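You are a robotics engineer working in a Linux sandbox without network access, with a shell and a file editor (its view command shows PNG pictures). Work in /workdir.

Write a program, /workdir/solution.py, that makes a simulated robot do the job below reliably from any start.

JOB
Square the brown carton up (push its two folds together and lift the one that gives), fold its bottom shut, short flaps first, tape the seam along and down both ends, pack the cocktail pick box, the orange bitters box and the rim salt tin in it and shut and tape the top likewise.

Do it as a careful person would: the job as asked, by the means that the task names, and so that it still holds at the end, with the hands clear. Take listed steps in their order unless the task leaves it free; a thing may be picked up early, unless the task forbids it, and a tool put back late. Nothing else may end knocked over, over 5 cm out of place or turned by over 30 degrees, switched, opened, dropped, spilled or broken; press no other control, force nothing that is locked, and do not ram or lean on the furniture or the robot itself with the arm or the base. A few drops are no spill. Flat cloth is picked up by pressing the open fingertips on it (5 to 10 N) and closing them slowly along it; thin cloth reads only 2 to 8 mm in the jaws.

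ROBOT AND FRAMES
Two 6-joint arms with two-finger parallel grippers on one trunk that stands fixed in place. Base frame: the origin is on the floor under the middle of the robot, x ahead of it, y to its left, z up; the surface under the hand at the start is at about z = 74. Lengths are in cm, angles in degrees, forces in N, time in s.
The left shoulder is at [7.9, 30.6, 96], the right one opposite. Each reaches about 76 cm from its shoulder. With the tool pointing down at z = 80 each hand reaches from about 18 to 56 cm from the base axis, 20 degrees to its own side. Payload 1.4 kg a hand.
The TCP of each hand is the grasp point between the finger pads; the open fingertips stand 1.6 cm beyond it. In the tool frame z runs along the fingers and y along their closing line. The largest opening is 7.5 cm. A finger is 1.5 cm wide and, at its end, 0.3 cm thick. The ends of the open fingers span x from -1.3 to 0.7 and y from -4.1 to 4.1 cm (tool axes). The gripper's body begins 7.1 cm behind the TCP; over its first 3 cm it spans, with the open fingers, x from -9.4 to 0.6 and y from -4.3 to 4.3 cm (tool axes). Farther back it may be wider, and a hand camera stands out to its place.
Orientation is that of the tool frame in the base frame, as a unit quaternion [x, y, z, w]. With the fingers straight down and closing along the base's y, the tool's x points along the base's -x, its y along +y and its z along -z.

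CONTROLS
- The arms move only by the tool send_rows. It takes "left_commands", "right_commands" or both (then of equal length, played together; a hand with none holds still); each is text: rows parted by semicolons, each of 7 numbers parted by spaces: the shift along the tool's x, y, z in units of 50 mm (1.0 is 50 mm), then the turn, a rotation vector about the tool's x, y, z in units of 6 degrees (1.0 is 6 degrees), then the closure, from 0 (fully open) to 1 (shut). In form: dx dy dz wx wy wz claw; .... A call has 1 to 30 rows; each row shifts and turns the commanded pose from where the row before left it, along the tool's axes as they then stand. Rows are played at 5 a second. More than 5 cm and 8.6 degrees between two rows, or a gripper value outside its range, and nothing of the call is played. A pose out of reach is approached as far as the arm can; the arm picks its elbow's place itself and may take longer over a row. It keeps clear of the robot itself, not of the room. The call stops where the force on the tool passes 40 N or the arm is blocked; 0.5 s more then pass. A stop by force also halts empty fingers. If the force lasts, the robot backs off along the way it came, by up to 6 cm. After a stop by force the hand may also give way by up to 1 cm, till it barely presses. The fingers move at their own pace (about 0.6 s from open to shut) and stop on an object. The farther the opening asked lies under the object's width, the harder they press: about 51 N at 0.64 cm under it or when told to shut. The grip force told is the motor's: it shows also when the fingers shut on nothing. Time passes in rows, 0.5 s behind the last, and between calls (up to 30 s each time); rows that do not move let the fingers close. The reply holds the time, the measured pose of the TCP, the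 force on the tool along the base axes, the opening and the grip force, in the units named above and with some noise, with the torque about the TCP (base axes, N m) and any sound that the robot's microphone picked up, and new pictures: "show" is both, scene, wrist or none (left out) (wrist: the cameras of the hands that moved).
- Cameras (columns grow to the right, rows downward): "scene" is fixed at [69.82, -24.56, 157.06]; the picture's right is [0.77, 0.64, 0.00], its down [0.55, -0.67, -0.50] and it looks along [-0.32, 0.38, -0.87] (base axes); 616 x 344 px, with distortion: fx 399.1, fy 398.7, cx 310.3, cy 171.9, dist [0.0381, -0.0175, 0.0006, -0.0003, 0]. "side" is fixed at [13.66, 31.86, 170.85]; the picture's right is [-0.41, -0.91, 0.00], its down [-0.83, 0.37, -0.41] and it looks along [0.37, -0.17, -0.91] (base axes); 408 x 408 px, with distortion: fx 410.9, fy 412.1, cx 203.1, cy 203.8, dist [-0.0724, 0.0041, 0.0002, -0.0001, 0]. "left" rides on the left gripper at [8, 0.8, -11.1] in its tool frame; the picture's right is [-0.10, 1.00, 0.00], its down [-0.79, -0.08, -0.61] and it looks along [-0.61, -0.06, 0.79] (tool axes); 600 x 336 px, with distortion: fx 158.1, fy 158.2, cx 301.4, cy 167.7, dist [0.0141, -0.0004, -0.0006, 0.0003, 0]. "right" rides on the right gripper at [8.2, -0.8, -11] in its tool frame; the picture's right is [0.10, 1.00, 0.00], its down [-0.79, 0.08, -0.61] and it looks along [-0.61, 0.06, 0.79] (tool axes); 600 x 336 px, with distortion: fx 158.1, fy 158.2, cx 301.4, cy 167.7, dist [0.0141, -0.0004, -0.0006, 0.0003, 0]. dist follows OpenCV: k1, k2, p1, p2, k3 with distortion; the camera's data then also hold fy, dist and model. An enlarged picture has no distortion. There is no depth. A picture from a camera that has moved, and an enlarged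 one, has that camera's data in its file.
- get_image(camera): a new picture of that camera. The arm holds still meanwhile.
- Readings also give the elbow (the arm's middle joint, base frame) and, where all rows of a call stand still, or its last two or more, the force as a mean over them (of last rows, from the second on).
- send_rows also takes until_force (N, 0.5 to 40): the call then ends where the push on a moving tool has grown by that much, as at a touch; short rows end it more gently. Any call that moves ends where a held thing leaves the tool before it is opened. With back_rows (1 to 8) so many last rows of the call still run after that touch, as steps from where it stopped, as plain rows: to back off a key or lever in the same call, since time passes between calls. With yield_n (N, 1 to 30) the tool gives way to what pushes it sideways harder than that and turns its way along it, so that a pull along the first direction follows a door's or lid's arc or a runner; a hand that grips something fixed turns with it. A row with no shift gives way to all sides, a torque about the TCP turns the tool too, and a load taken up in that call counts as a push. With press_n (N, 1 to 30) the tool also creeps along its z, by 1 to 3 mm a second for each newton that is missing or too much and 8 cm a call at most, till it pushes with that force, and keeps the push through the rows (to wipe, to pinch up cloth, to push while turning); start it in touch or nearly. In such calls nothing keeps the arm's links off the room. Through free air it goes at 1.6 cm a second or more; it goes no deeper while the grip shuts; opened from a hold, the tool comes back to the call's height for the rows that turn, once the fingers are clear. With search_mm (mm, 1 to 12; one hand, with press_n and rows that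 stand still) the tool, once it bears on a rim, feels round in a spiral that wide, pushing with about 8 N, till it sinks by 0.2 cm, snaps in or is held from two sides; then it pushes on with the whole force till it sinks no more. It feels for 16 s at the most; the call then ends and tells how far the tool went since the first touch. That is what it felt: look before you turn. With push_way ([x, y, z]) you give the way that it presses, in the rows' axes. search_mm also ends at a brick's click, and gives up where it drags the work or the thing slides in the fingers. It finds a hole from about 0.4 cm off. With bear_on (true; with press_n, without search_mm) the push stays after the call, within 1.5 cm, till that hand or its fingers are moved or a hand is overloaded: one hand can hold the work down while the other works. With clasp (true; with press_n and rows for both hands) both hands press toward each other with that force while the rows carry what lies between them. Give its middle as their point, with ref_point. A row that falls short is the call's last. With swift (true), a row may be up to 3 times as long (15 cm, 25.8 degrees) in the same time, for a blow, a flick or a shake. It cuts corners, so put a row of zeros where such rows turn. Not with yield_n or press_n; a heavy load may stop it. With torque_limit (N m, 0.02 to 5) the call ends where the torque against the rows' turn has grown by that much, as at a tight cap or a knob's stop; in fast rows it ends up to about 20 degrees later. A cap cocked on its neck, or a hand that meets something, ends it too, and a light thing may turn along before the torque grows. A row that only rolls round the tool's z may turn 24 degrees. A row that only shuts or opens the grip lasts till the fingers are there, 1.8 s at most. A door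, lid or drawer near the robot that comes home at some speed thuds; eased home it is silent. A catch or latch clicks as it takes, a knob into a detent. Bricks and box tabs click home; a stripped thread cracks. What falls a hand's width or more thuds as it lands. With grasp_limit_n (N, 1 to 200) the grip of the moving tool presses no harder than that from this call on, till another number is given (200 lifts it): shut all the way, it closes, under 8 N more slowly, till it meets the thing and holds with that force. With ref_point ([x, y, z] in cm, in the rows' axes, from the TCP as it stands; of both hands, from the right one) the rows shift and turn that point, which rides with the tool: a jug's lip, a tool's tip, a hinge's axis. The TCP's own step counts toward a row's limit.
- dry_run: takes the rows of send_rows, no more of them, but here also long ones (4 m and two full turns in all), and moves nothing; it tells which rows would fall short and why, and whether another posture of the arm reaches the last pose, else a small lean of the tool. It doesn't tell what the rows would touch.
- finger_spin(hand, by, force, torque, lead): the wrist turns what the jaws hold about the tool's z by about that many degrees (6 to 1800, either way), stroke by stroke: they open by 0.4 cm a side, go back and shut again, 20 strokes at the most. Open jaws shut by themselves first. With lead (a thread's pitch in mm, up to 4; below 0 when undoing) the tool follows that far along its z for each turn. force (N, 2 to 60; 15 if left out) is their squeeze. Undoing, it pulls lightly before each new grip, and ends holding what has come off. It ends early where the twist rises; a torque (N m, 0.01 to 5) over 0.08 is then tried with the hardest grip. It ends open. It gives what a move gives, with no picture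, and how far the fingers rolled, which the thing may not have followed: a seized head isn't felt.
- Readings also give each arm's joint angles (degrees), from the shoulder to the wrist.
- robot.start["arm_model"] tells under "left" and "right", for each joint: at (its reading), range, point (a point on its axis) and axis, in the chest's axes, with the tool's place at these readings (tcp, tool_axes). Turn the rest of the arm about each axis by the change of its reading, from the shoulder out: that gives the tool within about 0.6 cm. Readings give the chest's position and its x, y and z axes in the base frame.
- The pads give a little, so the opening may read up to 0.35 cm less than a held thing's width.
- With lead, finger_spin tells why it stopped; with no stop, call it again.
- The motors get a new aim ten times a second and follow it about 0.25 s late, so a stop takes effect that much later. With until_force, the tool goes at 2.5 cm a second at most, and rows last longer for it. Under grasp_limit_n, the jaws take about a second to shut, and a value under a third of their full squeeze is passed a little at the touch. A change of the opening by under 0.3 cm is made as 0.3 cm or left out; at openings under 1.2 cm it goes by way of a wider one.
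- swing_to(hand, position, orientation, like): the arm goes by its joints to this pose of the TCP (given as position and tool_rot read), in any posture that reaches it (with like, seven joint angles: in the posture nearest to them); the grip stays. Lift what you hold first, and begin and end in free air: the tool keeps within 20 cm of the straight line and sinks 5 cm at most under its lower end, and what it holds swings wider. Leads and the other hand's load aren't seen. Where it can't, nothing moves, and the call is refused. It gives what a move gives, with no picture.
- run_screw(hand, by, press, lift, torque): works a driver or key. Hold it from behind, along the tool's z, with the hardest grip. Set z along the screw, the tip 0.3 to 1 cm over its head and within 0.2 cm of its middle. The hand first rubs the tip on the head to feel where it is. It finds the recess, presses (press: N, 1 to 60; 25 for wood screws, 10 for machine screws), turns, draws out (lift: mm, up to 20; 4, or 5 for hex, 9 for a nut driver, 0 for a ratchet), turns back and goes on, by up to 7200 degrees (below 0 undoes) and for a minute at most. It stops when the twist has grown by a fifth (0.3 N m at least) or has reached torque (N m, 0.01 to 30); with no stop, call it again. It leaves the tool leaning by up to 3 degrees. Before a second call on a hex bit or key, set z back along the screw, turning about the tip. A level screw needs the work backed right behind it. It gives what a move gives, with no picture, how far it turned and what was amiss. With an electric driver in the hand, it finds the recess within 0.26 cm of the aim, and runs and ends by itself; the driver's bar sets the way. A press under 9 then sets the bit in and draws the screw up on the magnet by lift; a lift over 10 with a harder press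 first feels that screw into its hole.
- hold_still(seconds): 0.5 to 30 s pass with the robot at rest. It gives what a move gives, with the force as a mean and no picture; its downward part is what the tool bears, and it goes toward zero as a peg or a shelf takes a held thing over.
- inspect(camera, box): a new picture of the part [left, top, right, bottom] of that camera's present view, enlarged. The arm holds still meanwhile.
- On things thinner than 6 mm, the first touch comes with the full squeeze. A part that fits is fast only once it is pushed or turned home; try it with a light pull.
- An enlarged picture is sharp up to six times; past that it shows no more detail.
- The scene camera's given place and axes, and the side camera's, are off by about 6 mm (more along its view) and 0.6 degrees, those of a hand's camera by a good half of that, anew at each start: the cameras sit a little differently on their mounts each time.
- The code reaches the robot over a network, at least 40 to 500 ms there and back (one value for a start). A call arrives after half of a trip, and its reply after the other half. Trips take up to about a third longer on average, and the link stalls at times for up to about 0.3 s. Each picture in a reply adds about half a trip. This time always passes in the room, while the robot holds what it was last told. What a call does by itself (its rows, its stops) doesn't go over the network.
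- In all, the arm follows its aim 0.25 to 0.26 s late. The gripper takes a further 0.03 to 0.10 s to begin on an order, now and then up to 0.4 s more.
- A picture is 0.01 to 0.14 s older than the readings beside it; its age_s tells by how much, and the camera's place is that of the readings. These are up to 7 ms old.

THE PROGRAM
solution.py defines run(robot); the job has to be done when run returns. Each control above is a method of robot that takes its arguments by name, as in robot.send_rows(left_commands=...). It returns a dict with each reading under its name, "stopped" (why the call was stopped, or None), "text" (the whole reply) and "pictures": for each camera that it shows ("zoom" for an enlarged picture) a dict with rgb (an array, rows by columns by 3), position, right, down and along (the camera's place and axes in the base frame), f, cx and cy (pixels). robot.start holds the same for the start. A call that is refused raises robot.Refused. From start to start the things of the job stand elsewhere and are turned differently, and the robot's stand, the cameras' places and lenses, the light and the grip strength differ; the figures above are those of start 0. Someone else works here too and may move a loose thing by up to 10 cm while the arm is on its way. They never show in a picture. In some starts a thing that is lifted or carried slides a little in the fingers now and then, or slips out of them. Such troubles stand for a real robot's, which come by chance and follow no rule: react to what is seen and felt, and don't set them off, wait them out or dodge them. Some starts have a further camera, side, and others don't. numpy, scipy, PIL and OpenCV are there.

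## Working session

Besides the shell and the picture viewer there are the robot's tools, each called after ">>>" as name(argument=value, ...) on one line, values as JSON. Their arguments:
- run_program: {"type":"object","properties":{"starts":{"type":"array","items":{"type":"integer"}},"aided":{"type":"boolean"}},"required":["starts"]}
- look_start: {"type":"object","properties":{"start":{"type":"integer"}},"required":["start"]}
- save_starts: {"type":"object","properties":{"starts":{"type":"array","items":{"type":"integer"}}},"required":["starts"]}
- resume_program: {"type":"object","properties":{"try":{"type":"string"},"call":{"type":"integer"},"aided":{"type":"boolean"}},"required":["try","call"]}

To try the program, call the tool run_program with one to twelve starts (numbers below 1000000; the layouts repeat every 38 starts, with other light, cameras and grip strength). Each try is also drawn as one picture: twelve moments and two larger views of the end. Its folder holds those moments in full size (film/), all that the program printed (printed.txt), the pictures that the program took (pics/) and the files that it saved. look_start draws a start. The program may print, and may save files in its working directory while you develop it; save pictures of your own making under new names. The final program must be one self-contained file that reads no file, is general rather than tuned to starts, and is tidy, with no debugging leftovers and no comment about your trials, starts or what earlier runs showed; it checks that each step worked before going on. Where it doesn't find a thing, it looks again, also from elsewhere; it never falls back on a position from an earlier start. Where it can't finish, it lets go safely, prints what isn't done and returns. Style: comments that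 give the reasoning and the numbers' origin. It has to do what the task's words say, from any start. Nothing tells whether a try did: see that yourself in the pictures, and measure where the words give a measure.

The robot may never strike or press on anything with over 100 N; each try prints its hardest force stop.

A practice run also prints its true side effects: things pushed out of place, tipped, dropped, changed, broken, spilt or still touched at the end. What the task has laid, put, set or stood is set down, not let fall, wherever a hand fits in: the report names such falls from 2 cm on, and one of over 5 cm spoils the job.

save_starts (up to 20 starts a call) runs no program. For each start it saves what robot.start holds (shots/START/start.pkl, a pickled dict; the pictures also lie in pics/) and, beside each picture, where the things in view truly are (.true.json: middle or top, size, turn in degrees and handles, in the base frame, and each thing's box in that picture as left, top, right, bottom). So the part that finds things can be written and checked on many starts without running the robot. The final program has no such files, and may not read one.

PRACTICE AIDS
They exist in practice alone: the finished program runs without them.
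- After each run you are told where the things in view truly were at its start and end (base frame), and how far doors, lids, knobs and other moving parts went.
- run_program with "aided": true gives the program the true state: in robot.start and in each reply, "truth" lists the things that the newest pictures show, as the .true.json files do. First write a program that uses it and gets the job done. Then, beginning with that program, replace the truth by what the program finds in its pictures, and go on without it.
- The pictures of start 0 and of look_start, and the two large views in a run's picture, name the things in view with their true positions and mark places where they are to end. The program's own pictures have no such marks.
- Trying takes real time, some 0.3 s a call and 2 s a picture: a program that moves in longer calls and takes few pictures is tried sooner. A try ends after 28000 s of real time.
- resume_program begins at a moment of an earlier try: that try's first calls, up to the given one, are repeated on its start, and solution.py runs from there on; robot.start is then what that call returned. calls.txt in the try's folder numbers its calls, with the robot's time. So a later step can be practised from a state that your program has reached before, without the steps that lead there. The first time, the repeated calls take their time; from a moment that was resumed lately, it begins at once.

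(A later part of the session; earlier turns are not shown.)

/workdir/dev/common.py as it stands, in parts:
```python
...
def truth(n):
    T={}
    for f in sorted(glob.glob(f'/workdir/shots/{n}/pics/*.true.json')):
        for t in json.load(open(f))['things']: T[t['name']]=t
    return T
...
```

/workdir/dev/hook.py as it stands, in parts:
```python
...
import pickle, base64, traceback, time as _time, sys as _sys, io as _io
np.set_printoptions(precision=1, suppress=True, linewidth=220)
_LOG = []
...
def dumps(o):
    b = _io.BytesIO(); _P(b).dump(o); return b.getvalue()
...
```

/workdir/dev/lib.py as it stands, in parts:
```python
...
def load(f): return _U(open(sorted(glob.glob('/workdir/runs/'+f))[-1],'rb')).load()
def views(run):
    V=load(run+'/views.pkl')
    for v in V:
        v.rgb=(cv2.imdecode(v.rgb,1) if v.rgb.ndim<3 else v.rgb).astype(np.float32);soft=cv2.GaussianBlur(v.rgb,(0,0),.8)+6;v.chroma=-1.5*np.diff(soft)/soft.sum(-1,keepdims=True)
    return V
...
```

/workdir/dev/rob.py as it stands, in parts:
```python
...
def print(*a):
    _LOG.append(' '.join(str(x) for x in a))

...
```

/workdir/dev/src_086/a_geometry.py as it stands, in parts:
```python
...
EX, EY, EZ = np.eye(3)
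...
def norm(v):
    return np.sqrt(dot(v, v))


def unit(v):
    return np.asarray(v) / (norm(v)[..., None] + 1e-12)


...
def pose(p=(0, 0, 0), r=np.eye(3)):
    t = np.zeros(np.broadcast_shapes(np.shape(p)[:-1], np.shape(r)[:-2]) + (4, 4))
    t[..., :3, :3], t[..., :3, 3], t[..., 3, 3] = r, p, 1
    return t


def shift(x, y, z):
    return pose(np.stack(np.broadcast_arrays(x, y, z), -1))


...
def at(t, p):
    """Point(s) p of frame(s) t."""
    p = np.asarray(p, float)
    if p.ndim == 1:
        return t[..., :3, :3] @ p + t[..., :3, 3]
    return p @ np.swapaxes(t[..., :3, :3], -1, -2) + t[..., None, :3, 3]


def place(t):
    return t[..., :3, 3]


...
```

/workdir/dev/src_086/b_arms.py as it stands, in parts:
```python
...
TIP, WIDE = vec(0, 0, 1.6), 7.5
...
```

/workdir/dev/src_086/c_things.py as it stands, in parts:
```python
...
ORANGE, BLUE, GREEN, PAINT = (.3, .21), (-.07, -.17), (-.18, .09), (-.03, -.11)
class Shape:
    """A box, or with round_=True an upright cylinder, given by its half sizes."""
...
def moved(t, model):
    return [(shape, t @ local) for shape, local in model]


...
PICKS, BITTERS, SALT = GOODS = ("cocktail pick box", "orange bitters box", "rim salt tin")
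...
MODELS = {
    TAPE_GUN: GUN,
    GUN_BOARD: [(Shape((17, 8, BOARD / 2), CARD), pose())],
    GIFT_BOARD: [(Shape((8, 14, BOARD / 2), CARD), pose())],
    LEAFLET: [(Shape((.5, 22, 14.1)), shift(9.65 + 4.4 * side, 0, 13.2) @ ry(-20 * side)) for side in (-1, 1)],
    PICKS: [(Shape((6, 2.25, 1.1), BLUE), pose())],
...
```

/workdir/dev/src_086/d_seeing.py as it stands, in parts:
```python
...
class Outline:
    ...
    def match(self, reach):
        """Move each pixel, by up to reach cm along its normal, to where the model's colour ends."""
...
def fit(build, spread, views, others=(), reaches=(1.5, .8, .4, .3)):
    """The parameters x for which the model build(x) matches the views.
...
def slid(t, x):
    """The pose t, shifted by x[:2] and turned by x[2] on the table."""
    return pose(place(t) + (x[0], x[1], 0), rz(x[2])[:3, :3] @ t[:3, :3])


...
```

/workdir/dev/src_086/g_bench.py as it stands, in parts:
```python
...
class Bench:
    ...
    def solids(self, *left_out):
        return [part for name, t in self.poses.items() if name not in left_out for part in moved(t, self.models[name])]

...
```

```bash
cd /workdir/dev; cat ../src/e_paths.py; python3 - <<'E'
import pickle,numpy as np
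C=pickle.load(open('/workdir/runs/086_start126/calls.pkl','rb'))[0]
for n,k,r in C:
    if 423<=n<=429: print(n,r['time'],r['right_position'],r['right_tool_rot'],r['right_ft_force'],r['right_width'],r['left_position'],r['left_ft_force'],r.get('stopped'),r.get('heard'),[(t['centre'],t['yaw'],t['tilt']) for t in r['truth'] if t['name']=='red tape gun'])
E
```

```text
# ---------------------------------------------------------------- paths

class Trouble(Exception):
    """A step cannot be done or has not worked."""


def gap_between(a, radii_a, b, radii_b):
    """The least gap between two sets of balls. One product gives all the squares, as aa + bb - 2 ab."""
    def padded(p):
        return np.concatenate([p, dot(p, p)[..., None], np.ones_like(p[..., :1])], -1, dtype=np.float32)

    apart = padded(a) @ np.swapaxes(padded(b)[..., [0, 1, 2, 4, 3]] * np.float32([-2, -2, -2, 1, 1]), -1, -2).copy()
    np.sqrt(np.abs(apart, out=apart), out=apart)
    apart -= np.float32(radii_a[:, None] + radii_b)
    return apart.min((-1, -2))


def own_gap(body, balls):
    """The room between an arm's far end and the trunk, the other shoulder, its own upper arm and its forearm."""
    def part(inner, outer):
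        mine = (body.part >= inner) & (body.part <= outer)
        return balls[..., mine, :], body.radii[mine]

    far, radii = part(2, 8)
    return np.minimum.reduce([(gaps(far, TRUNK + SHOULDER[OTHER[body.arm.hand]]) - radii).min(-1) - .4, gap_between(*part(0, 1), *part(3, 8)) - 1.6,
                              gap_between(*part(2, 2), *part(5, 8)) + 1.5])


def stride(a, b, degrees=2.):
    return np.linspace(a, b, 2 + int(np.abs((b - a) * (1, 1, 1, .6, .6, .5)).max() / degrees))


def route(start, goal, room, wanted, random):
    """A list of postures from start to goal along which room(q) keeps up to what is wanted.

    Two random trees are grown toward each other, and the path is then shortened.
    """
    ends = np.array([start, goal])
    at_ends = np.minimum(room(ends), wanted) - .15

    def free(a, b):
        """The part of the straight way from a to b that is free. Near a tight end, less room will do."""
        q = stride(a, b)
        need = np.minimum(wanted, (at_ends + .08 * np.maximum(norm(q[:, None] - ends) - 4, 0)).min(1))
        blocked = np.flatnonzero(room(q) < need)
        return (q[max(blocked[0] - 2, 0)], False) if len(blocked) else (b, True)

    def grow(tree, target):
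        branch = min(tree, key=lambda branch: norm(branch[-1] - target))
        reached, arrived = free(branch[-1], target)
        if arrived or norm(reached - branch[-1]) > 3:
            tree.append(branch + [reached])
        return arrived

    trees = [[start]], [[goal]]
    for turn in range(500):
        mine, other = trees[::-1] if turn % 2 else trees
        if turn:
            near = mine[random.integers(len(mine))][-1]
            grow(mine, np.clip(near + random.normal(0, 25, 6) - (0, 10, 10, 0, 0, 0), LOW + 9, HIGH - 9))
        if grow(other, mine[-1][-1]):
            break
    else:
        return None
    path = trees[0][-1] + trees[1][-1][-2::-1]
    for _ in range(40 * (len(path) > 2)):
        if len(path) > 2:
            i, j = sorted(random.choice(len(path) - 1, 2, replace=False))
            a, b = [path[k] + random.random() * (path[k + 1] - path[k]) for k in (i, j)]
            if free(path[i], path[j + 1])[1]:
                path[i + 1:j + 1] = []
            elif free(a, b)[1]:
                path[i + 1:j + 1] = [a, b]
    return path
423 1040.1 [30.8, 38.36, 102.82] [-0.6, 0.263, -0.026, 0.755] [-2.8, 2.2, -2.8] 2.18 [45.65, 20.35, 92.45] [-4.7, 1.2, 22.1] None rip [([34.3, 35.6, 99.9], -37.0, 89)]
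424 1045.4 [37.61, 33.54, 106.13] [-0.45, 0.411, 0.146, 0.779] [-1.4, 4.9, -2.4] 2.18 [46.04, 20.26, 92.57] [-3.1, 0.6, 19.8] None rip, snap [([40.3, 31.4, 101.0], -38.0, 90)]
425 1046.7 [37.55, 33.47, 106.14] [-0.45, 0.412, 0.147, 0.778] [-1.9, 2.6, -5.0] 2.18 [46.11, 20.32, 92.75] [-4.0, -1.0, 19.3] None None [([40.3, 31.3, 101.1], -38.0, 89)]
426 1053.8 [38.28, 32.93, 106.62] [-0.446, 0.41, 0.126, 0.786] [0.0, 1.5, -3.2] 2.18 [25.59, 43.09, 105.64] [1.3, 0.1, 1.3] None None [([42.6, 32.2, 101.8], -1.0, 110)]
427 1055.3 [38.29, 32.93, 106.62] [-0.446, 0.41, 0.126, 0.786] [0.9, 1.8, -4.1] 2.18 [24.87, 42.05, 105.1] [0.8, 0.6, 0.9] None None [([42.6, 32.2, 101.8], -1.0, 110)]
428 1057.0 [38.29, 32.92, 106.62] [-0.445, 0.411, 0.125, 0.786] [0.2, 2.0, -3.0] 2.18 [25.86, 42.06, 104.36] [0.8, 0.6, 0.9] None None [([42.6, 32.2, 101.8], -1.0, 110)]
429 1062.1 [26.59, -7.27, 100.8] [-0.428, 0.876, 0.043, 0.217] [-0.9, -0.7, -5.5] 2.18 [25.86, 42.05, 104.36] [0.5, 0.5, 1.6] None None [([24.6, -11.8, 97.6], -132.0, 32)]
```

```bash
cd /workdir/dev; cat > t63.py <<'E'
"""tilt before landing in flips"""
import sys,re,glob
R={}
for run in sys.argv[1:]:
  for d in sorted(glob.glob('/workdir/runs/'+run+'*')):
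    st='';cur=None
    for l in open(d+'/log.txt'):
        if '== s' in l: st=l.split()[2]
        if 'carry it' in l: cur=[]
        m=re.search(r' t (\d+) W',l)
        if cur is not None and m and (re.match(r'\d+ \|C',l) or len(cur)==2):
            cur.append(int(m[1]))
            if len(cur)==3:
                if abs(cur[0]-cur[1])>18: R.setdefault((st,cur[0]>45),[]).append((cur[1],'' if abs(abs(cur[2]-cur[0])-90)<6 else '!'+d.split('start')[1]))
                cur=None
for k,v in R.items(): print(k,' '.join('%d%s'%a for a in sorted(v)))
E
python3 t63.py 07 08; grep -n "\.room(" ../src/*.py; ./V 086_start142 448-448,445-446 22
```

```text
('s4', True) 0 0 2 3 4 5 5 7 8 11 11 11 36 59 80 81 81 81 82 82 82 82 83 83 83 83 83 83 84 84 85 85 85 85 86 86 86 87 87 87 88 88 89 90 129 146 150!62 152!62 153!26 153!36 155!31 155!62 155!69 156!69 168 168 169 169 170 170 170 170 171 171 171 171 171 171 171 172 173 173 173 174 174 174 174 174 175 175 175 176 176 176 178 178 178 178 179
('s4', False) 21!142 35!142 58!24 67 79 79 94 94 94 97 98 100 101 101 102
('s2', False) 20!45 43!54 49!62 59 66 75 79 79 80 80 80 81 81 81 82 83 86 87 88 90 90 90 90 90 90 90 90 90 90 90 90 91 91 92 93 93 93 93 94 95 96 97 97 97 97 98 98 99 99 100 102 104
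../src/g_bench.py:168:            if path := route(self.rig.aim[hand], goal, self.room(hand), wanted, self.random):
../src/g_bench.py:193:        body, room = self.body(hand), self.room(hand)(q)
../src/h_survey.py:19:    q = q[bench.room(hand)(q) > 3.5]Traceback (most recent call last):
  File "/workdir/dev/./V", line 5, in <module>
    V=load(sys.argv[1]+'/views.pkl');R=[tuple(map(int,a.split('-'))) for a in sys.argv[2].split(',')];V=[v for v in V if any(r[0]<=v.call<=r[-1] for r in R)];ims=[];P=place(load(sys.argv[1]+'/'+min(glob.glob('/workdir/runs/'+sys.argv[1]+'/cp_*'),key=lambda f:(int(f[:-4].split('_')[-1])-R[0][0])%9999).split('/')[-1]).poses[CARTON])
                                                                                                                                                                             ~~~~~~~~~~~~~~~~~~~~~~~~~~~~~~~~~~~~~~~~~~~~~~~~~~~~~~~~~~~~~~~~~~~~~~~~~~~~~~~~~~~~~~~~~~~~~~~~~~~~~~~~~~~~~~~~~~~~~~~~~~~~~~~~~~~~~~~~~~~~~~~~~~~~~~^^^^^^^^
KeyError: 'carton'
```

View /workdir/view/p.png

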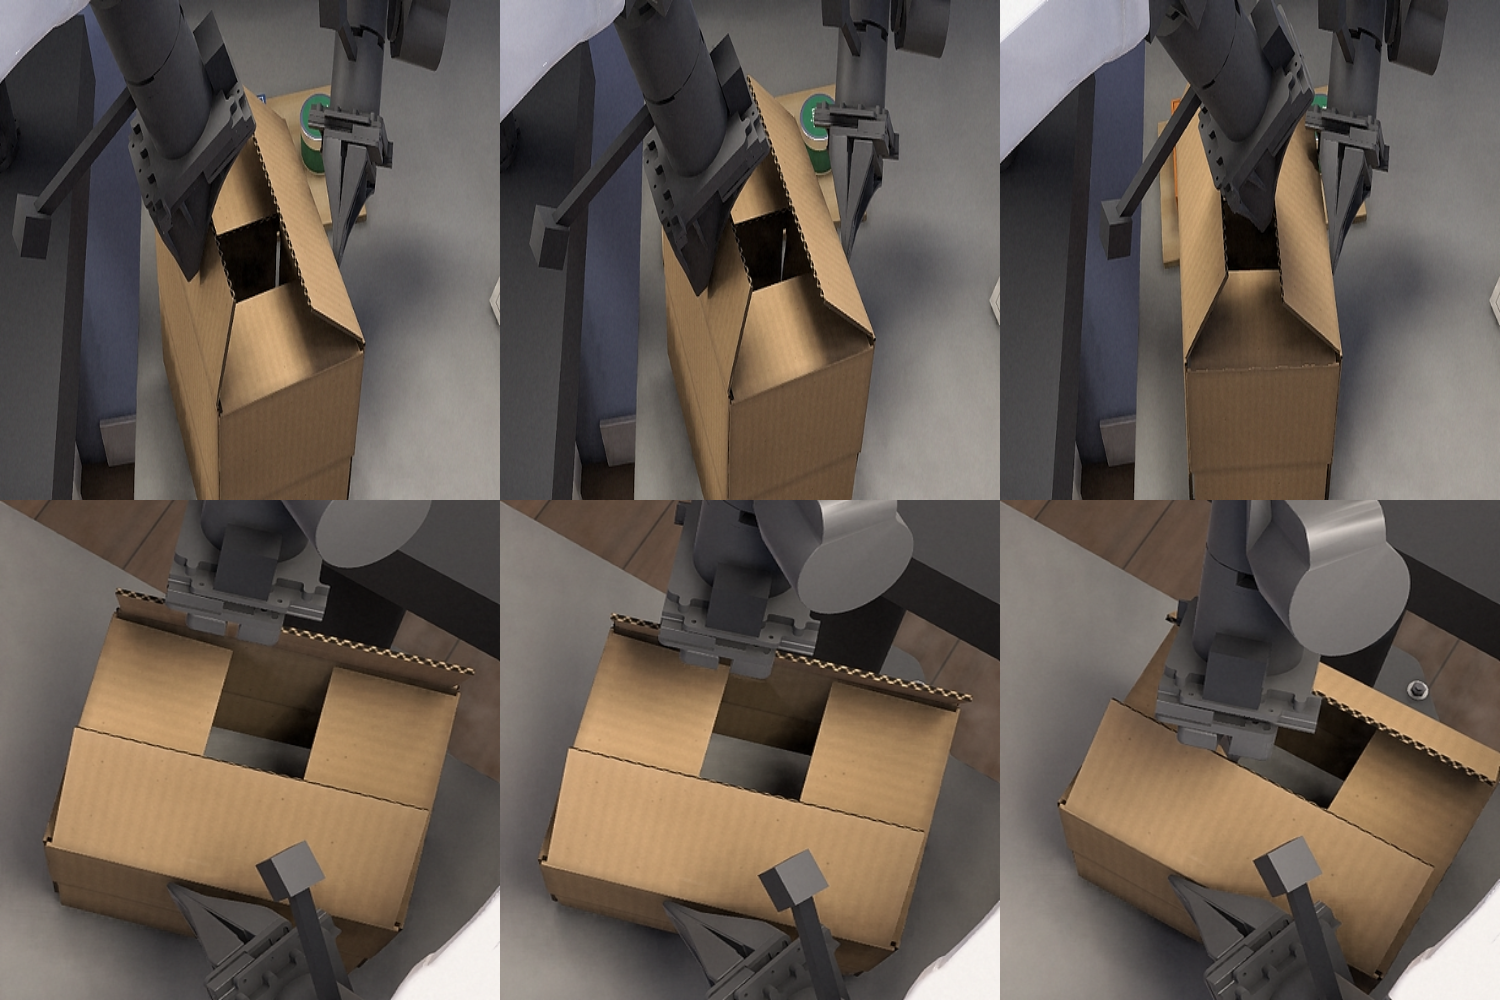

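```bash
cd /workdir/dev; cat > t63.py <<'E'
"""swing before landing in flips, with the fingers' slants and forces"""
from lib import *
import sys,re,glob,pickle
from scipy.spatial.transform import Rotation as Ro
R={}
for run in sys.argv[1:]:
  for d in sorted(glob.glob('/workdir/runs/'+run+'*')):
    st='';cur=None;C=None
    for l in open(d+'/log.txt'):
        if '== s' in l: st=l.split()[2]
        if 'carry it' in l: cur=[];N=[]
        m=re.search(r' t (\d+) W',l)
        if cur is not None and m and (re.match(r'\d+ \|C',l) or len(cur)==2):
            cur.append(int(m[1]));N.append(int(l.split()[0]))
            if len(cur)==3:
                if abs(cur[0]-cur[1])>18 and abs(cur[0]-90)>45:
                    C=C or {c[0]:c[2] for c in pickle.load(open(d+'/calls.pkl','rb'))[0]};r=C[N[0]]
                    T=[pose(np.array(r[h+'_position']),Ro.from_quat(r[h+'_tool_rot']).as_matrix()) for h in HANDS];x=unit(at(T[1],TIP)-at(T[0],TIP))
                    D=[t[:3,:3].T@x*s for t,s in zip(T,(1,-1))]
                    F=[-(np.array(C[n]['left_ft_force'])-C[n]['right_ft_force'])@x/2 for n in N[:2]]
                    cls=''.join(sorted('P' if v[2]>.85 else 'a' if v[0]>0 else 'b' for v in D))
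                    R.setdefault((st,cls),[]).append((abs(cur[1]-cur[0]),F[0],F[1]))
                cur=None
for k,v in sorted(R.items()): print(k,' '.join('%d(%d,%d)'%a for a in sorted(v)))
E
python3 t63.py 07 08
```

```text
Traceback (most recent call last):
  File "/workdir/dev/t63.py", line 14, in <module>
    cur.append(int(m[1]));N.append(int(l.split()[0]))
                                   ~~~^^^^^^^^^^^^^^
ValueError: invalid literal for int() with base 10: '-1.2'
```

```bash
cd /workdir/dev; sed -i 's/N.append(int(l.split()\[0\]))/N.append(int(float(l.split()[0].strip("]"))))/' t63.py; sed -i 's/linewidth=220/linewidth=2200/' hook.py; python3 t63.py 07 08
```

```text
('s2', 'PP') 49(4,4) 59(6,2) 65(4,5) 75(10,8) 79(4,2) 80(3,4) 81(2,3) 81(3,2) 86(4,2) 93(4,4)
('s2', 'Pa') 43(6,6) 79(5,5) 80(5,4) 80(7,5) 81(5,5) 82(6,6) 83(5,5) 87(3,4) 88(6,4) 89(3,0) 89(4,1) 89(4,0) 90(2,0) 90(2,0) 90(3,0) 90(4,0) 90(5,1) 90(5,5) 90(5,5) 90(6,6) 90(6,4) 91(5,5) 91(6,3) 92(4,3) 93(4,5) 93(4,3) 93(7,5) 94(5,4) 96(4,3) 97(6,4) 97(6,5) 97(6,5) 98(4,4) 98(6,4) 99(5,4) 99(7,5) 100(4,5) 102(4,4) 104(5,5)
('s2', 'aa') 20(6,1) 95(7,4) 96(6,4)
('s4', 'Pa') 21(7,7) 35(7,7) 66(8,7) 79(8,7)
('s4', 'aa') 26(7,5) 27(4,6) 34(7,7) 51(8,6) 79(6,8) 89(9,7) 91(8,5) 92(6,7) 92(8,6) 92(8,7) 92(10,8) 93(6,6) 93(7,6) 93(8,6) 93(9,7) 94(5,7) 94(9,9) 94(9,7) 95(8,6) 95(9,8) 95(9,6) 95(10,7) 96(7,8) 96(7,6) 96(8,6) 96(9,6) 97(7,7) 97(7,7) 97(9,9) 97(9,7) 97(10,7) 97(10,5) 98(7,8) 98(8,8) 98(10,8) 98(11,5) 99(8,5) 99(9,9) 99(10,9) 100(8,8) 100(10,6) 101(7,7) 101(7,6) 101(8,7) 121(7,7)
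('s4', 'ab') 24(6,8) 24(10,5) 25(5,5) 25(6,5) 28(8,7) 30(8,7) 57(17,18)
```

```bash
cd /workdir/dev; ./A 086_start138 458 511 110; grep -n "SALT" ../src/c_things.py; sed -n 8,24p ../src/h_survey.py; for s in 116 133 142 130; do grep -A14 -m1 "fold it" /workdir/runs/086_start$s/log.txt | grep -v "follow\|heard" | grep -o " W .* t" | tr '\n' ';'; echo; done
```

```text
458 packed orange bitters box 0.71 56 0.3
458 == s7 pack the rim salt tin 1255s cpu 89
458 take rim salt tin 0.65 left
465 locate rim salt tin 0.53 3 88.4
465 take rim salt tin 0.65 left
470 locate rim salt tin 0.49 3 89.6
470 take rim salt tin 0.65 left
475 locate rim salt tin 0.79 1 89.1
475 take rim salt tin 0.65 left
480 locate rim salt tin 0.63 1 87.1
480 MISHAP Troublethe rim salt tin does not stay put reach_for:2077 < lower_in:2466 < put_in:2489
486 take rim salt tin 0.65 left
491 locate rim salt tin 0.54 3 82.4
511 packed rim salt tin 0.57 28 44.2
511 == s8 fold its top shut 1362s cpu 92
511 fold it 1.00
126:PICKS, BITTERS, SALT = GOODS = ("cocktail pick box", "orange bitters box", "rim salt tin")
135:    SALT: [(Shape((2.7, 2.7, 1.85), round_=True), pose()), (Shape((2.72, 2.72, 1.35), GREEN, True), shift(0, 0, -.55)),
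143:    SALT: np.array([(cos(a), sin(a), 0, 2) for a in range(0, 360, 90)]),
145:WIDTHS = {TAPE_GUN: 2.2, PICKS: 4.5, BITTERS: 4, SALT: 5.5}
146:RESTS = {TAPE_GUN: 2.9, PICKS: 1.1, BITTERS: 2, SALT: 1.9}  # height of a thing's middle over its base
147:PERIODS = {TAPE_GUN: 360, PICKS: 180, BITTERS: 180, SALT: 20}  # after this turn it is as before
148:TURNS = {TAPE_GUN: range(0, 360, 10), PICKS: range(0, 180, 12), BITTERS: range(0, 180, 12), SALT: [0]}
def lookouts(bench, hand, middle, count, side=EZ, slant=50):
    """Postures, as unlike each other as may be, in which the hand's camera looks at the middle from that side."""
    rig = bench.rig
    q = bench.random.uniform(LOW + 12, HIGH - 12, (200000, 6))
    q[:, 0] = angle(*(middle - MOUNT[hand])[1::-1]) + q[:, 0] / 3
    eyes = rig.arms[hand].tool(q) @ CAMERA
    x, y, z = at(inv(eyes), middle).T
    # The fingers fill the lower half of the picture.
    aimed = (np.abs(x) < .7 * z) & (np.abs(y + .45 * z) < .22 * z) & (z > 23) & (z < 45)
    sights = place(eyes) - middle
    q = q[aimed & (unit(sights) @ side > cos(slant)) & (gaps(middle + sights / 4, TRUNK) > 3)]
    q = q[bench.room(hand)(q) > 3.5]
    chosen = list(q[:1])
    while len(chosen) < min(count, len(q)):
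        chosen.append(q[norm((q[:, None] - chosen) / q.std(0)).min(1).argmax()])
    return chosen

 W 90 b 0 0 0 0 t; W 75 b 0 0 0 0 t; W 71 b 2 2 0 0 t; W 67 b 2 2 0 0 t; W 67 b 2 2 0 0 t;
 W 90 b 0 0 0 0 t; W 88 b 0 0 0 0 t; W 69 b 0 0 0 0 t; W 66 b 0 0 0 0 t; W 66 b 0 0 0 0 t;
 W 91 b 0 0 0 0 t; W 80 b 0 0 0 0 t; W 72 b 0 0 0 0 t; W 71 b 0 0 0 0 t; W 71 b 0 0 0 0 t;
 W 90 b 0 0 0 0 t; W 90 b 0 0 0 0 t; W 87 b 0 0 0 0 t; W 74 b 0 0 0 0 t; W 74 b 0 0 0 0 t;
```

```bash
cd /workdir/dev; grep -h "locate rim" /workdir/runs/086_start138/log.txt; cat /workdir/runs/08[06]*/log.txt | grep "locate rim" | awk '{printf "%s/%s ", $6, $7}'; sed -i "s/%9999)/%9999-1e4*('s0' in f)*-1)/" V; sed -i "s/    if W: P=np.mean(W,0)/    if W: P=np.mean(W,0)\n    if os.environ.get('P'): P=np.array(eval(os.environ['P']))/" V; P=44.7,43.1,76.8 ./V 086_start138 462-465,472-475 10 1; sed -n 95,224p ../src/d_seeing.py
```

```text
465 locate rim salt tin 0.53 3 err [-1.3 -0.4 -0.9] 88.4
470 locate rim salt tin 0.49 3 err [-1.3  1.1 -0.9] 89.6
475 locate rim salt tin 0.79 1 err [-1.2 -0.6 -0.9] 89.1
480 locate rim salt tin 0.63 1 err [-0.9  1.1 -0.9] 87.1
491 locate rim salt tin 0.54 3 err [-1.2  0.4  0. ] 82.4
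0.72/1 0.67/1 0.71/1 0.53/1 0.62/1 0.64/1 0.27/3 0.38/3 0.53/3 0.86/1 0.53/1 0.45/3 0.45/3 0.43/3 0.67/1 0.56/1 0.65/1 0.57/1 0.71/1 0.59/1 0.48/3 0.50/3 0.56/1 0.54/3 0.75/1 0.64/1 0.60/1 0.53/3 0.49/3 0.79/1 0.63/1 0.54/3 0.67/1 0.64/1 0.61/1         solids = list(model) + list(others)
        keep = view.shows(points + .05 * out, solids)
        for colour in {shape.colour for shape, _ in model} - {None}:
            alike = [(shape, t) for shape, t in solids if shape.colour == colour]
            mine = keep & (rows[:, 13:] == colour).all(1)
            for step in (.2, .8):
                keep[mine] &= np.isinf(first_hit(eye, (points + step * out)[mine] - eye, alike))
        part, self.local, self.points, self.out, ways, self.colour = np.split(rows[keep], (1, 4, 7, 10, 13), 1)
        self.part = part[:, 0].astype(int)
        self.pixels = view.project(self.points)
        along = unit(view.project(self.points + .05 * ways) - self.pixels)
        self.normal = along[:, ::-1] * (1, -1)
        scale = dot(view.project(self.points + .05 * self.out) - self.pixels, self.normal) / .05
        self.normal *= np.sign(scale)[:, None]
        self.scale = np.abs(scale)  # pixels per cm
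        self.found = np.zeros(len(self.part), bool)

    def match(self, reach):
        """Move each pixel, by up to reach cm along its normal, to where the model's colour ends."""
        if not len(self.part):
            return self
        view, index = self.view, np.arange(len(self.part))
        blur = np.maximum(1.2, .1 * self.scale)[:, None] * self.normal
        steps = np.linspace(-1, 1, 41) * np.maximum(reach * self.scale, 1.5)[:, None]
        line = self.pixels[:, None] + steps[..., None] * self.normal[:, None]
        inside, outside = [norm(view.read(view.chroma, line + s * blur[:, None]) - self.colour[:, None])
                           / norm(self.colour)[:, None] for s in (-1.4, 1.4)]
        contrast = np.minimum(outside, 1) - np.maximum(inside, .15)
        best = (contrast * (1 - .35 * np.abs(np.linspace(-1, 1, 41)))).argmax(1)
        self.found = contrast[index, best] > .2
        # Chromaticity leans toward the brighter side, so the exact place is that of the raw colours' step.
        fine = np.linspace(-2.2, 2.2, 23)
        pixels = line[index, best]
        for _ in range(2):
            profile = view.read(view.rgb, pixels[:, None] + fine[:, None] * blur[:, None])
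            tint = dot(np.diff(profile), self.colour[:, None])
            rise = np.maximum(np.diff(tint, axis=1), 0) ** 2 + 1e-9
            pixels = pixels + blur * (rise @ (fine[1:] - .1) / rise.sum(1))[:, None]
        self.pixels = pixels
        return self

    def misses(self, model, eye=None):
        """How far, in cm, the model's edges lie from the pixels that were found."""
        t = np.array([t for _, t in model])[self.part]
        points = (t[:, :3, :3] @ self.local[..., None])[..., 0] + place(t)
        return (dot(self.view.project(points, eye) - self.pixels, self.normal) / self.scale)[self.found]


def solve(misses, x, spread, scale, noise=.15):
    """One robust Gauss-Newton step. x is expected near 0, within spread; misses beyond scale fade out."""
    e = misses(x)
    slopes = np.array([(misses(x + d) - e) / .01 for d in .01 * np.eye(len(x))]).T
    prior, step = np.diag((noise / np.asarray(spread, float)) ** 2), 0 * x
    for widen in (3, 2, 1.4, 1, 1, 1):
        weight = 1 / (1 + ((e + slopes @ step) / (scale * widen)) ** 2) ** 2
        step = -np.linalg.solve(slopes.T @ (slopes * weight[:, None]) + prior, slopes.T @ (weight * e) + prior @ x)
    return x + step


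def fit(build, spread, views, others=(), reaches=(1.5, .8, .4, .3)):
    """The parameters x for which the model build(x) matches the views.

    Also returns the share and the number of the outline's points that agree to 2 mm.
    """
    x = np.zeros(len(spread))
    for reach in reaches:
        outlines = [Outline(view, build(x), others).match(reach) for view in views]

        def misses(x):
            model = build(x)
            return np.concatenate([outline.misses(model) for outline in outlines])

        x = solve(misses, x, spread, reach / 2)
    agreed = int((np.abs(misses(x)) < .2).sum())
    return x, agreed / max(1, sum(len(outline.part) for outline in outlines)), agreed


def ground(middle, radius, height):
    """A square table of points, 1 cm apart, at one height."""
    steps = np.arange(-radius, radius + 1.)
    return np.stack(np.broadcast_arrays(middle[0] + steps[:, None], middle[1] + steps, height), -1)


def chart(views, points, colour, others=()):
    """How much of the colour the views show at the points, on average; a little where none sees."""
    total, count = .1, .3
    for view in views:
        seen = view.shows(points, others)
        total, count = total + seen * likeness(view.read(view.chroma, view.project(points)), colour), count + seen
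    return total / count


def guesses(model, views, middle, radius, turns, others=(), count=4):
    """Poses around the middle at which level slices through a model have its colours, and the rim has not."""
    size = int(max(norm(at(t, shape.points)[:, :2]).max() for shape, t in model if shape.colour)) + 4
    slices = {(shape.colour, round(at(t, shape.points)[:, 2].max())): at(t, shape.points)[:, 2].max()
              for shape, t in model if shape.colour}
    scores = 0
    for (colour, _), height in slices.items():
        found = chart(views, ground(middle, radius + size, middle[2] + height), colour, others)
        alike = [part for part in model if part[0].colour == colour]
        layer = []
        for turn in turns:
            distance = gaps(ground((0, 0), size, height), moved(rz(turn), alike))
            inside, rim = distance < .5, (distance > 1.2) & (distance < 3.2)
            stencil = inside / inside.sum() - rim / rim.sum()
            layer.append(cv2.filter2D(found, -1, stencil * np.sqrt(inside.sum()))[size:-size, size:-size])
        scores = scores + np.array(layer)
    poses = []
    for _ in range(count):
        k, i, j = np.unravel_index(scores.argmax(), scores.shape)
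        poses.append(pose(middle + vec(i - radius, j - radius, 0)) @ rz(turns[k]))
        scores[np.abs(wrap(np.array(turns) - turns[k])) < 25, max(i - 3, 0):i + 4, max(j - 3, 0):j + 4] = -np.inf
    return poses


def slid(t, x):
    """The pose t, shifted by x[:2] and turned by x[2] on the table."""
    return pose(place(t) + (x[0], x[1], 0), rz(x[2])[:3, :3] @ t[:3, :3])


def find(model, views, middle, radius, turns, others=()):
    """The best pose for a thing that lies somewhere around the middle, and the share of its outline that agrees."""
    results = []
    for guess in guesses(model, views, middle, radius, turns, others):
        x, share, count = fit(lambda x: moved(slid(guess, x), model), (2, 2, 10), views, others)
        results.append((count / (count / max(share, .01) + 15), slid(guess, x)))
        if results[-1][0] > .7:
            break
    return max(results, key=first)[::-1]
```

View /workdir/view/p.png

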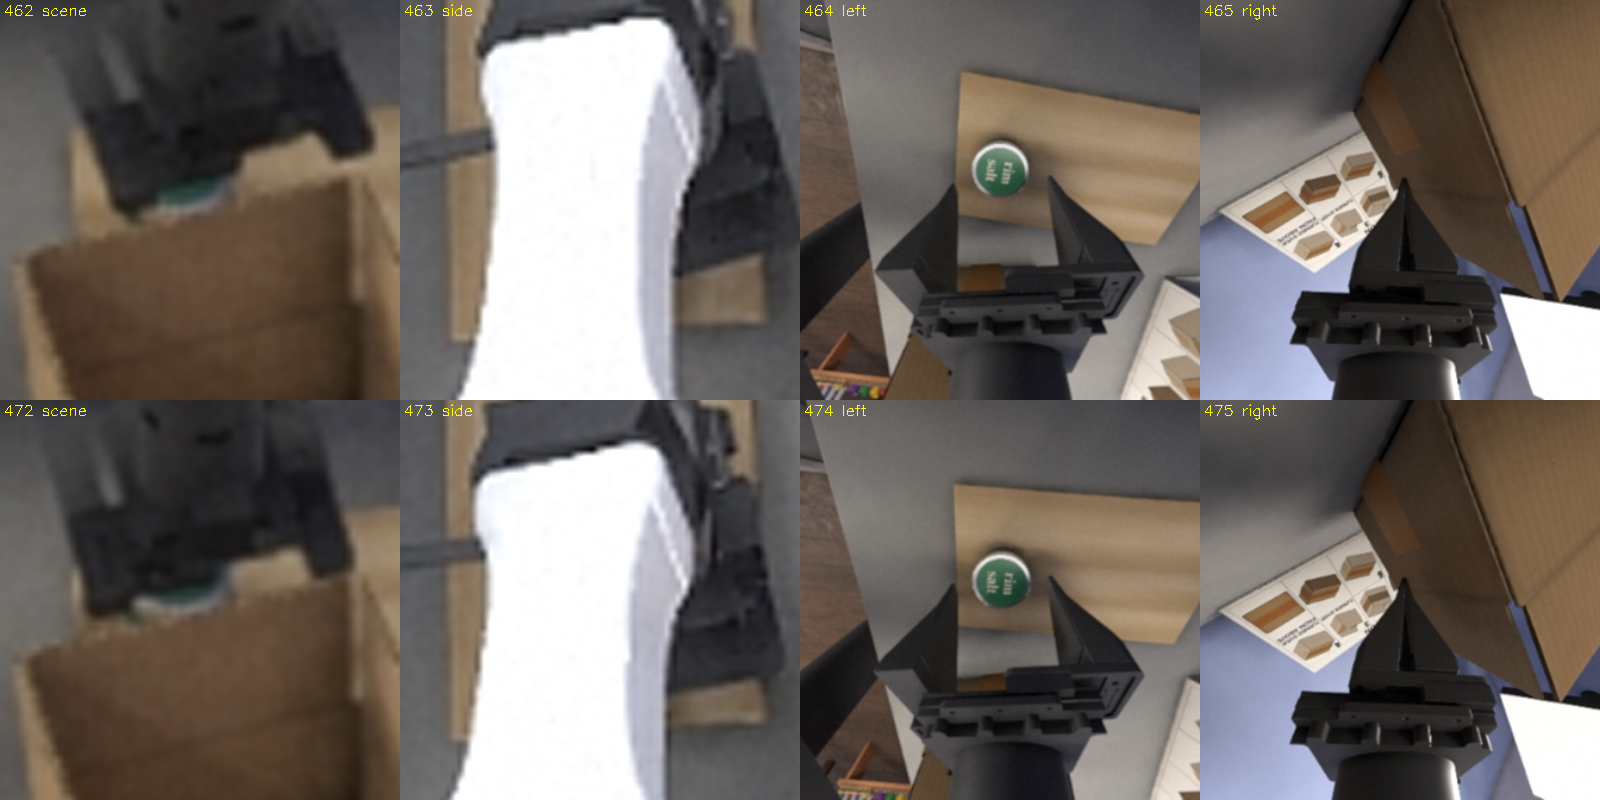

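```bash
cd /workdir/dev; sed -n 126,143p ../src/c_things.py; sed -n 72,95p ../src/d_seeing.py; cat > t64.py <<'E'
"""collect the views of the tin's locates"""
from lib import *
import pickle,re
S=[]
for d in sorted(glob.glob('/workdir/runs/08[06]*')+glob.glob('/workdir/runs/079*')):
    n=d.split('/')[-1];calls=[int(l.split()[0]) for l in open(d+'/log.txt') if 'locate rim' in l]
    if not calls: continue
    V=load(n+'/views.pkl');b=load(n+'/cp_s7_*.pkl')
    for c in calls:
        W=[v for v in V if c-4<v.call<=c]
        T=[v.truth[SALT]['centre'] for v in W if SALT in v.truth]
        if T: S.append((n,c,W,np.array(T[0]),b.solids(SALT,BITTERS,PICKS)))
open('/workdir/runs/tin.pkl','wb').write(dumps(S));print(len(S))
E
python3 t64.py; grep -n "def load" -A3 lib.py
```

```text
PICKS, BITTERS, SALT = GOODS = ("cocktail pick box", "orange bitters box", "rim salt tin")
BOARD = .9
MODELS = {
    TAPE_GUN: GUN,
    GUN_BOARD: [(Shape((17, 8, BOARD / 2), CARD), pose())],
    GIFT_BOARD: [(Shape((8, 14, BOARD / 2), CARD), pose())],
    LEAFLET: [(Shape((.5, 22, 14.1)), shift(9.65 + 4.4 * side, 0, 13.2) @ ry(-20 * side)) for side in (-1, 1)],
    PICKS: [(Shape((6, 2.25, 1.1), BLUE), pose())],
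    BITTERS: [(Shape((5.5, 2, 2), ORANGE), pose())],
    SALT: [(Shape((2.7, 2.7, 1.85), round_=True), pose()), (Shape((2.72, 2.72, 1.35), GREEN, True), shift(0, 0, -.55)),
           (Shape((2.35, 2.35, .05), GREEN, True), shift(0, 0, 1.85))],
}
BALLS = {
    TAPE_GUN: np.array([(3.3 + 3 * cos(a), .75 + 3 * sin(a), -.2, 2.9) for a in range(0, 360, 45)]
                       + beads((-14, HANDLE_Y, 0, 1.7), (-4, HANDLE_Y, 0, 1.7), 4) + [(9.5, -2, 0, 2.7), (13, -4.3, 0, 2.5)]),
    PICKS: np.array([(x, y, 0, 1.3) for x in np.linspace(-4.8, 4.8, 5) for y in (-1.1, 1.1)]),
    BITTERS: np.array(beads((-3.6, 0, 0, 2.2), (3.6, 0, 0, 2.2), 4)),
    SALT: np.array([(cos(a), sin(a), 0, 2) for a in range(0, 360, 90)]),

def likeness(chroma, colour):
    """1 at the colour, falling to 0 at 65 % of its distance from grey."""
    colour = np.asarray(colour)
    return np.clip(2 - norm(chroma - colour) / (.325 * norm(colour)), 0, 1)


class Outline:
    """Points on the edges at which a view should show a model against another colour."""

    def __init__(self, view, model, others=()):
        self.view, eye, rows = view, place(view.eye), []
        for i, (shape, t) in enumerate(model):
            if shape.colour is None:
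                continue
            sight = unit((eye - place(t)) @ t[:3, :3] - shape.points)
            rim = dot(sight, shape.face_a) * dot(sight, shape.face_b) < 0
            local, out = shape.points[rim], unit(np.cross(sight, shape.ways)[rim])
            out *= np.sign(dot(out, (shape.face_a + shape.face_b)[rim]))[:, None]
            rows.append(np.column_stack([np.full(len(local), i), local, at(t, local), out @ t[:3, :3].T,
                                         shape.ways[rim] @ t[:3, :3].T, np.tile(shape.colour, (len(local), 1))]))
        rows = np.concatenate(rows)
        points, out = rows[:, 4:7], rows[:, 7:10]
        solids = list(model) + list(others)
27:def load(f): return _U(open(sorted(glob.glob('/workdir/runs/'+f))[-1],'rb')).load()
28-def views(run):
29-    V=load(run+'/views.pkl')
30-    for v in V:Traceback (most recent call last):
  File "/workdir/dev/t64.py", line 13, in <module>
    open('/workdir/runs/tin.pkl','wb').write(dumps(S));print(len(S))
                                             ^^^^^
NameError: name 'dumps' is not defined
```

```bash
cd /workdir/dev; sed -n 28,36p lib.py; cat > t64.py <<'E'
"""the tin's locates with other models"""
from lib import *
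import pickle,re
S=[]
for d in sorted(glob.glob('/workdir/runs/08[06]*')+glob.glob('/workdir/runs/079*')):
    n=d.split('/')[-1];calls=[int(l.split()[0]) for l in open(d+'/log.txt') if 'locate rim' in l]
    if not calls: continue
    V=load(n+'/views.pkl');b=load(n+'/cp_s7_*.pkl')
    for c in calls:
        W=[v for v in V if c-4<v.call<=c]
        T=[v.truth[SALT]['centre'] for v in W if SALT in v.truth]
        for v in W: v.rgb=cv2.imdecode(v.rgb,1).astype(np.float32);v.chroma=chroma_of(v)
        if T: S.append((n,c,W,np.array(T[0]),b.solids(SALT,BITTERS,PICKS)))
def tin(rl,rb,rd,zd=1.85): return [(Shape((rl,rl,.5),round_=True),shift(0,0,1.35)),(Shape((rb,rb,1.35),GREEN,True),shift(0,0,-.55)),(Shape((rd,rd,.05),GREEN,True),shift(0,0,zd))]
for k,M in [('old',MODELS[SALT])]+[(a,tin(*a)) for a in eval(sys.argv[1])]:
    E=[];r=np.random.default_rng(0)
    for n,c,W,T,o in S:
        t=pose(T+(*r.normal(0,.3,2),0));x,share,count=fit(lambda x:moved(slid(t,x),M),(2,2,10),W,o)
        E.append((norm((place(slid(t,x))-T)[:2]),share,count))
    E=np.array(E);print(k,len(E),'err',np.percentile(E[:,0],(50,90,100))*10,'share',np.percentile(E[:,1],(0,10,50))*10,'count',np.sort(E[:,2])[:3])
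E
grep -n "chroma" ../src/d_seeing.py | head -4
```

```text
def views(run):
    V=load(run+'/views.pkl')
    for v in V:
        v.rgb=(cv2.imdecode(v.rgb,1) if v.rgb.ndim<3 else v.rgb).astype(np.float32);soft=cv2.GaussianBlur(v.rgb,(0,0),.8)+6;v.chroma=-1.5*np.diff(soft)/soft.sum(-1,keepdims=True)
    return V
def note(*a): print(*a)
def sv(n):
    D,poses,faults,seats,T,E=pickle.load(open(f'/tmp/sv{n}.pkl','rb'));V=[]
    for d in D: v=View.__new__(View);v.__dict__.update(d);v.stance={h:s[::2] for h,s in v.stance.items()};V.append(v)
15:        self.chroma = -1.5 * np.diff(soft) / soft.sum(-1, keepdims=True)
73:def likeness(chroma, colour):
76:    return np.clip(2 - norm(chroma - colour) / (.325 * norm(colour)), 0, 1)
120:        inside, outside = [norm(view.read(view.chroma, line + s * blur[:, None]) - self.colour[:, None])
```

```bash
cd /workdir/dev; sed -i 's/v.chroma=chroma_of(v)/soft=cv2.GaussianBlur(v.rgb,(0,0),.8)+6;v.chroma=-1.5*np.diff(soft)\/soft.sum(-1,keepdims=True)/' t64.py; rm -f ../runs/tin.pkl; python3 t64.py "[(2.8,2.7,2.35),(2.9,2.7,2.35),(3.1,2.7,2.35),(2.9,2.7,2.2),(3.1,2.7,2.2),(2.9,2.6,2.25),(3.3,2.7,2.25)]"
```

```text
old 49 err [ 6.05 12.39 13.29] share [2.98 4.69 5.78] count [12. 12. 12.]
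(2.8, 2.7, 2.35) 49 err [ 5.79 12.04 13.3 ] share [3.85 5.5  7.29] count [12. 12. 12.]
(2.9, 2.7, 2.35) 49 err [ 5.81 12.06 13.3 ] share [4.57 5.99 7.94] count [12. 12. 12.]
(3.1, 2.7, 2.35) 49 err [ 5.81 12.06 13.27] share [4.71 6.08 8.12] count [12. 12. 12.]
(2.9, 2.7, 2.2) 49 err [ 6.34 12.32 15.28] share [4.67 5.22 7.3 ] count [8. 9. 9.]
(3.1, 2.7, 2.2) 49 err [ 6.34 12.32 15.33] share [4.62 5.49 8.  ] count [8. 9. 9.]
(2.9, 2.6, 2.25) 49 err [ 5.82 12.32 14.57] share [3.82 6.09 7.42] count [11. 11. 12.]
(3.3, 2.7, 2.25) 49 err [ 5.76 12.2  14.66] share [5.   5.35 8.41] count [10. 10. 10.]
```

```bash
cd /workdir/dev; cat >> t64.py <<'E'
M=tin(3,2.7,2.35);out=[]
for n,c,W,T,o in S:
    t=pose(T);x,share,count=fit(lambda x:moved(slid(t,x),M),(2,2,10),W,o)
    v=min(W[2:],key=lambda v:norm(place(v.eye)-T));r=unit(v.eye[:3,0]*(1,1,0));f=np.cross(EZ,r);e=place(slid(t,x))-T;s=unit(T-place(v.eye))
    out.append('%.1f,%.1f(%.1f %d)'%(e@r,e@f,s@f,count))
print(' '.join(out))
E
python3 t64.py "[]"; for k in cocktail orange rim; do cat /workdir/runs/08[06]*/log.txt | grep "locate $k" | grep -o "err \[.*\]" | tr -d '[]' | awk '{printf "%.1f ", sqrt($2*$2+$3*$3)}'; echo; done
```

```text
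old 49 err [ 6.05 12.39 13.29] share [2.98 4.69 5.78] count [12. 12. 12.]
1.1 0.4 0.6 0.6 0.4 1.2 1.1 1.0 0.4 0.7 0.9 0.5 0.6 0.1 0.3 0.7 0.5 0.4 0.2 0.4 0.6 0.4 0.6 0.3 0.6 0.5 0.4 0.5 0.3 1.1 0.4 0.3 0.2 0.6 0.5 0.4 0.5 0.4 0.4 
1.1 0.6 0.5 0.9 0.4 0.3 0.6 0.9 0.6 0.7 0.0 0.1 0.4 0.6 0.5 0.4 0.7 0.3 0.6 0.5 0.3 0.6 0.4 0.5 0.4 1.0 1.2 0.5 0.4 0.3 0.2 0.5 0.5 0.5 0.6 0.7 0.3 
1.1 0.4 0.3 0.5 0.4 0.6 0.5 0.9 0.9 0.9 0.9 0.5 1.3 1.1 0.2 0.4 0.4 0.3 0.3 0.5 0.6 0.5 0.5 0.6 0.9 1.3 0.6 1.4 1.7 1.3 1.4 1.3 0.4 0.5 0.4 Traceback (most recent call last):
  File "/workdir/dev/t64.py", line 24, in <module>
    v=min(W[2:],key=lambda v:norm(place(v.eye)-T));r=unit(v.eye[:3,0]*(1,1,0));f=np.cross(EZ,r);e=place(slid(t,x))-T;s=unit(T-place(v.eye))
ValueError: min() iterable argument is empty
```

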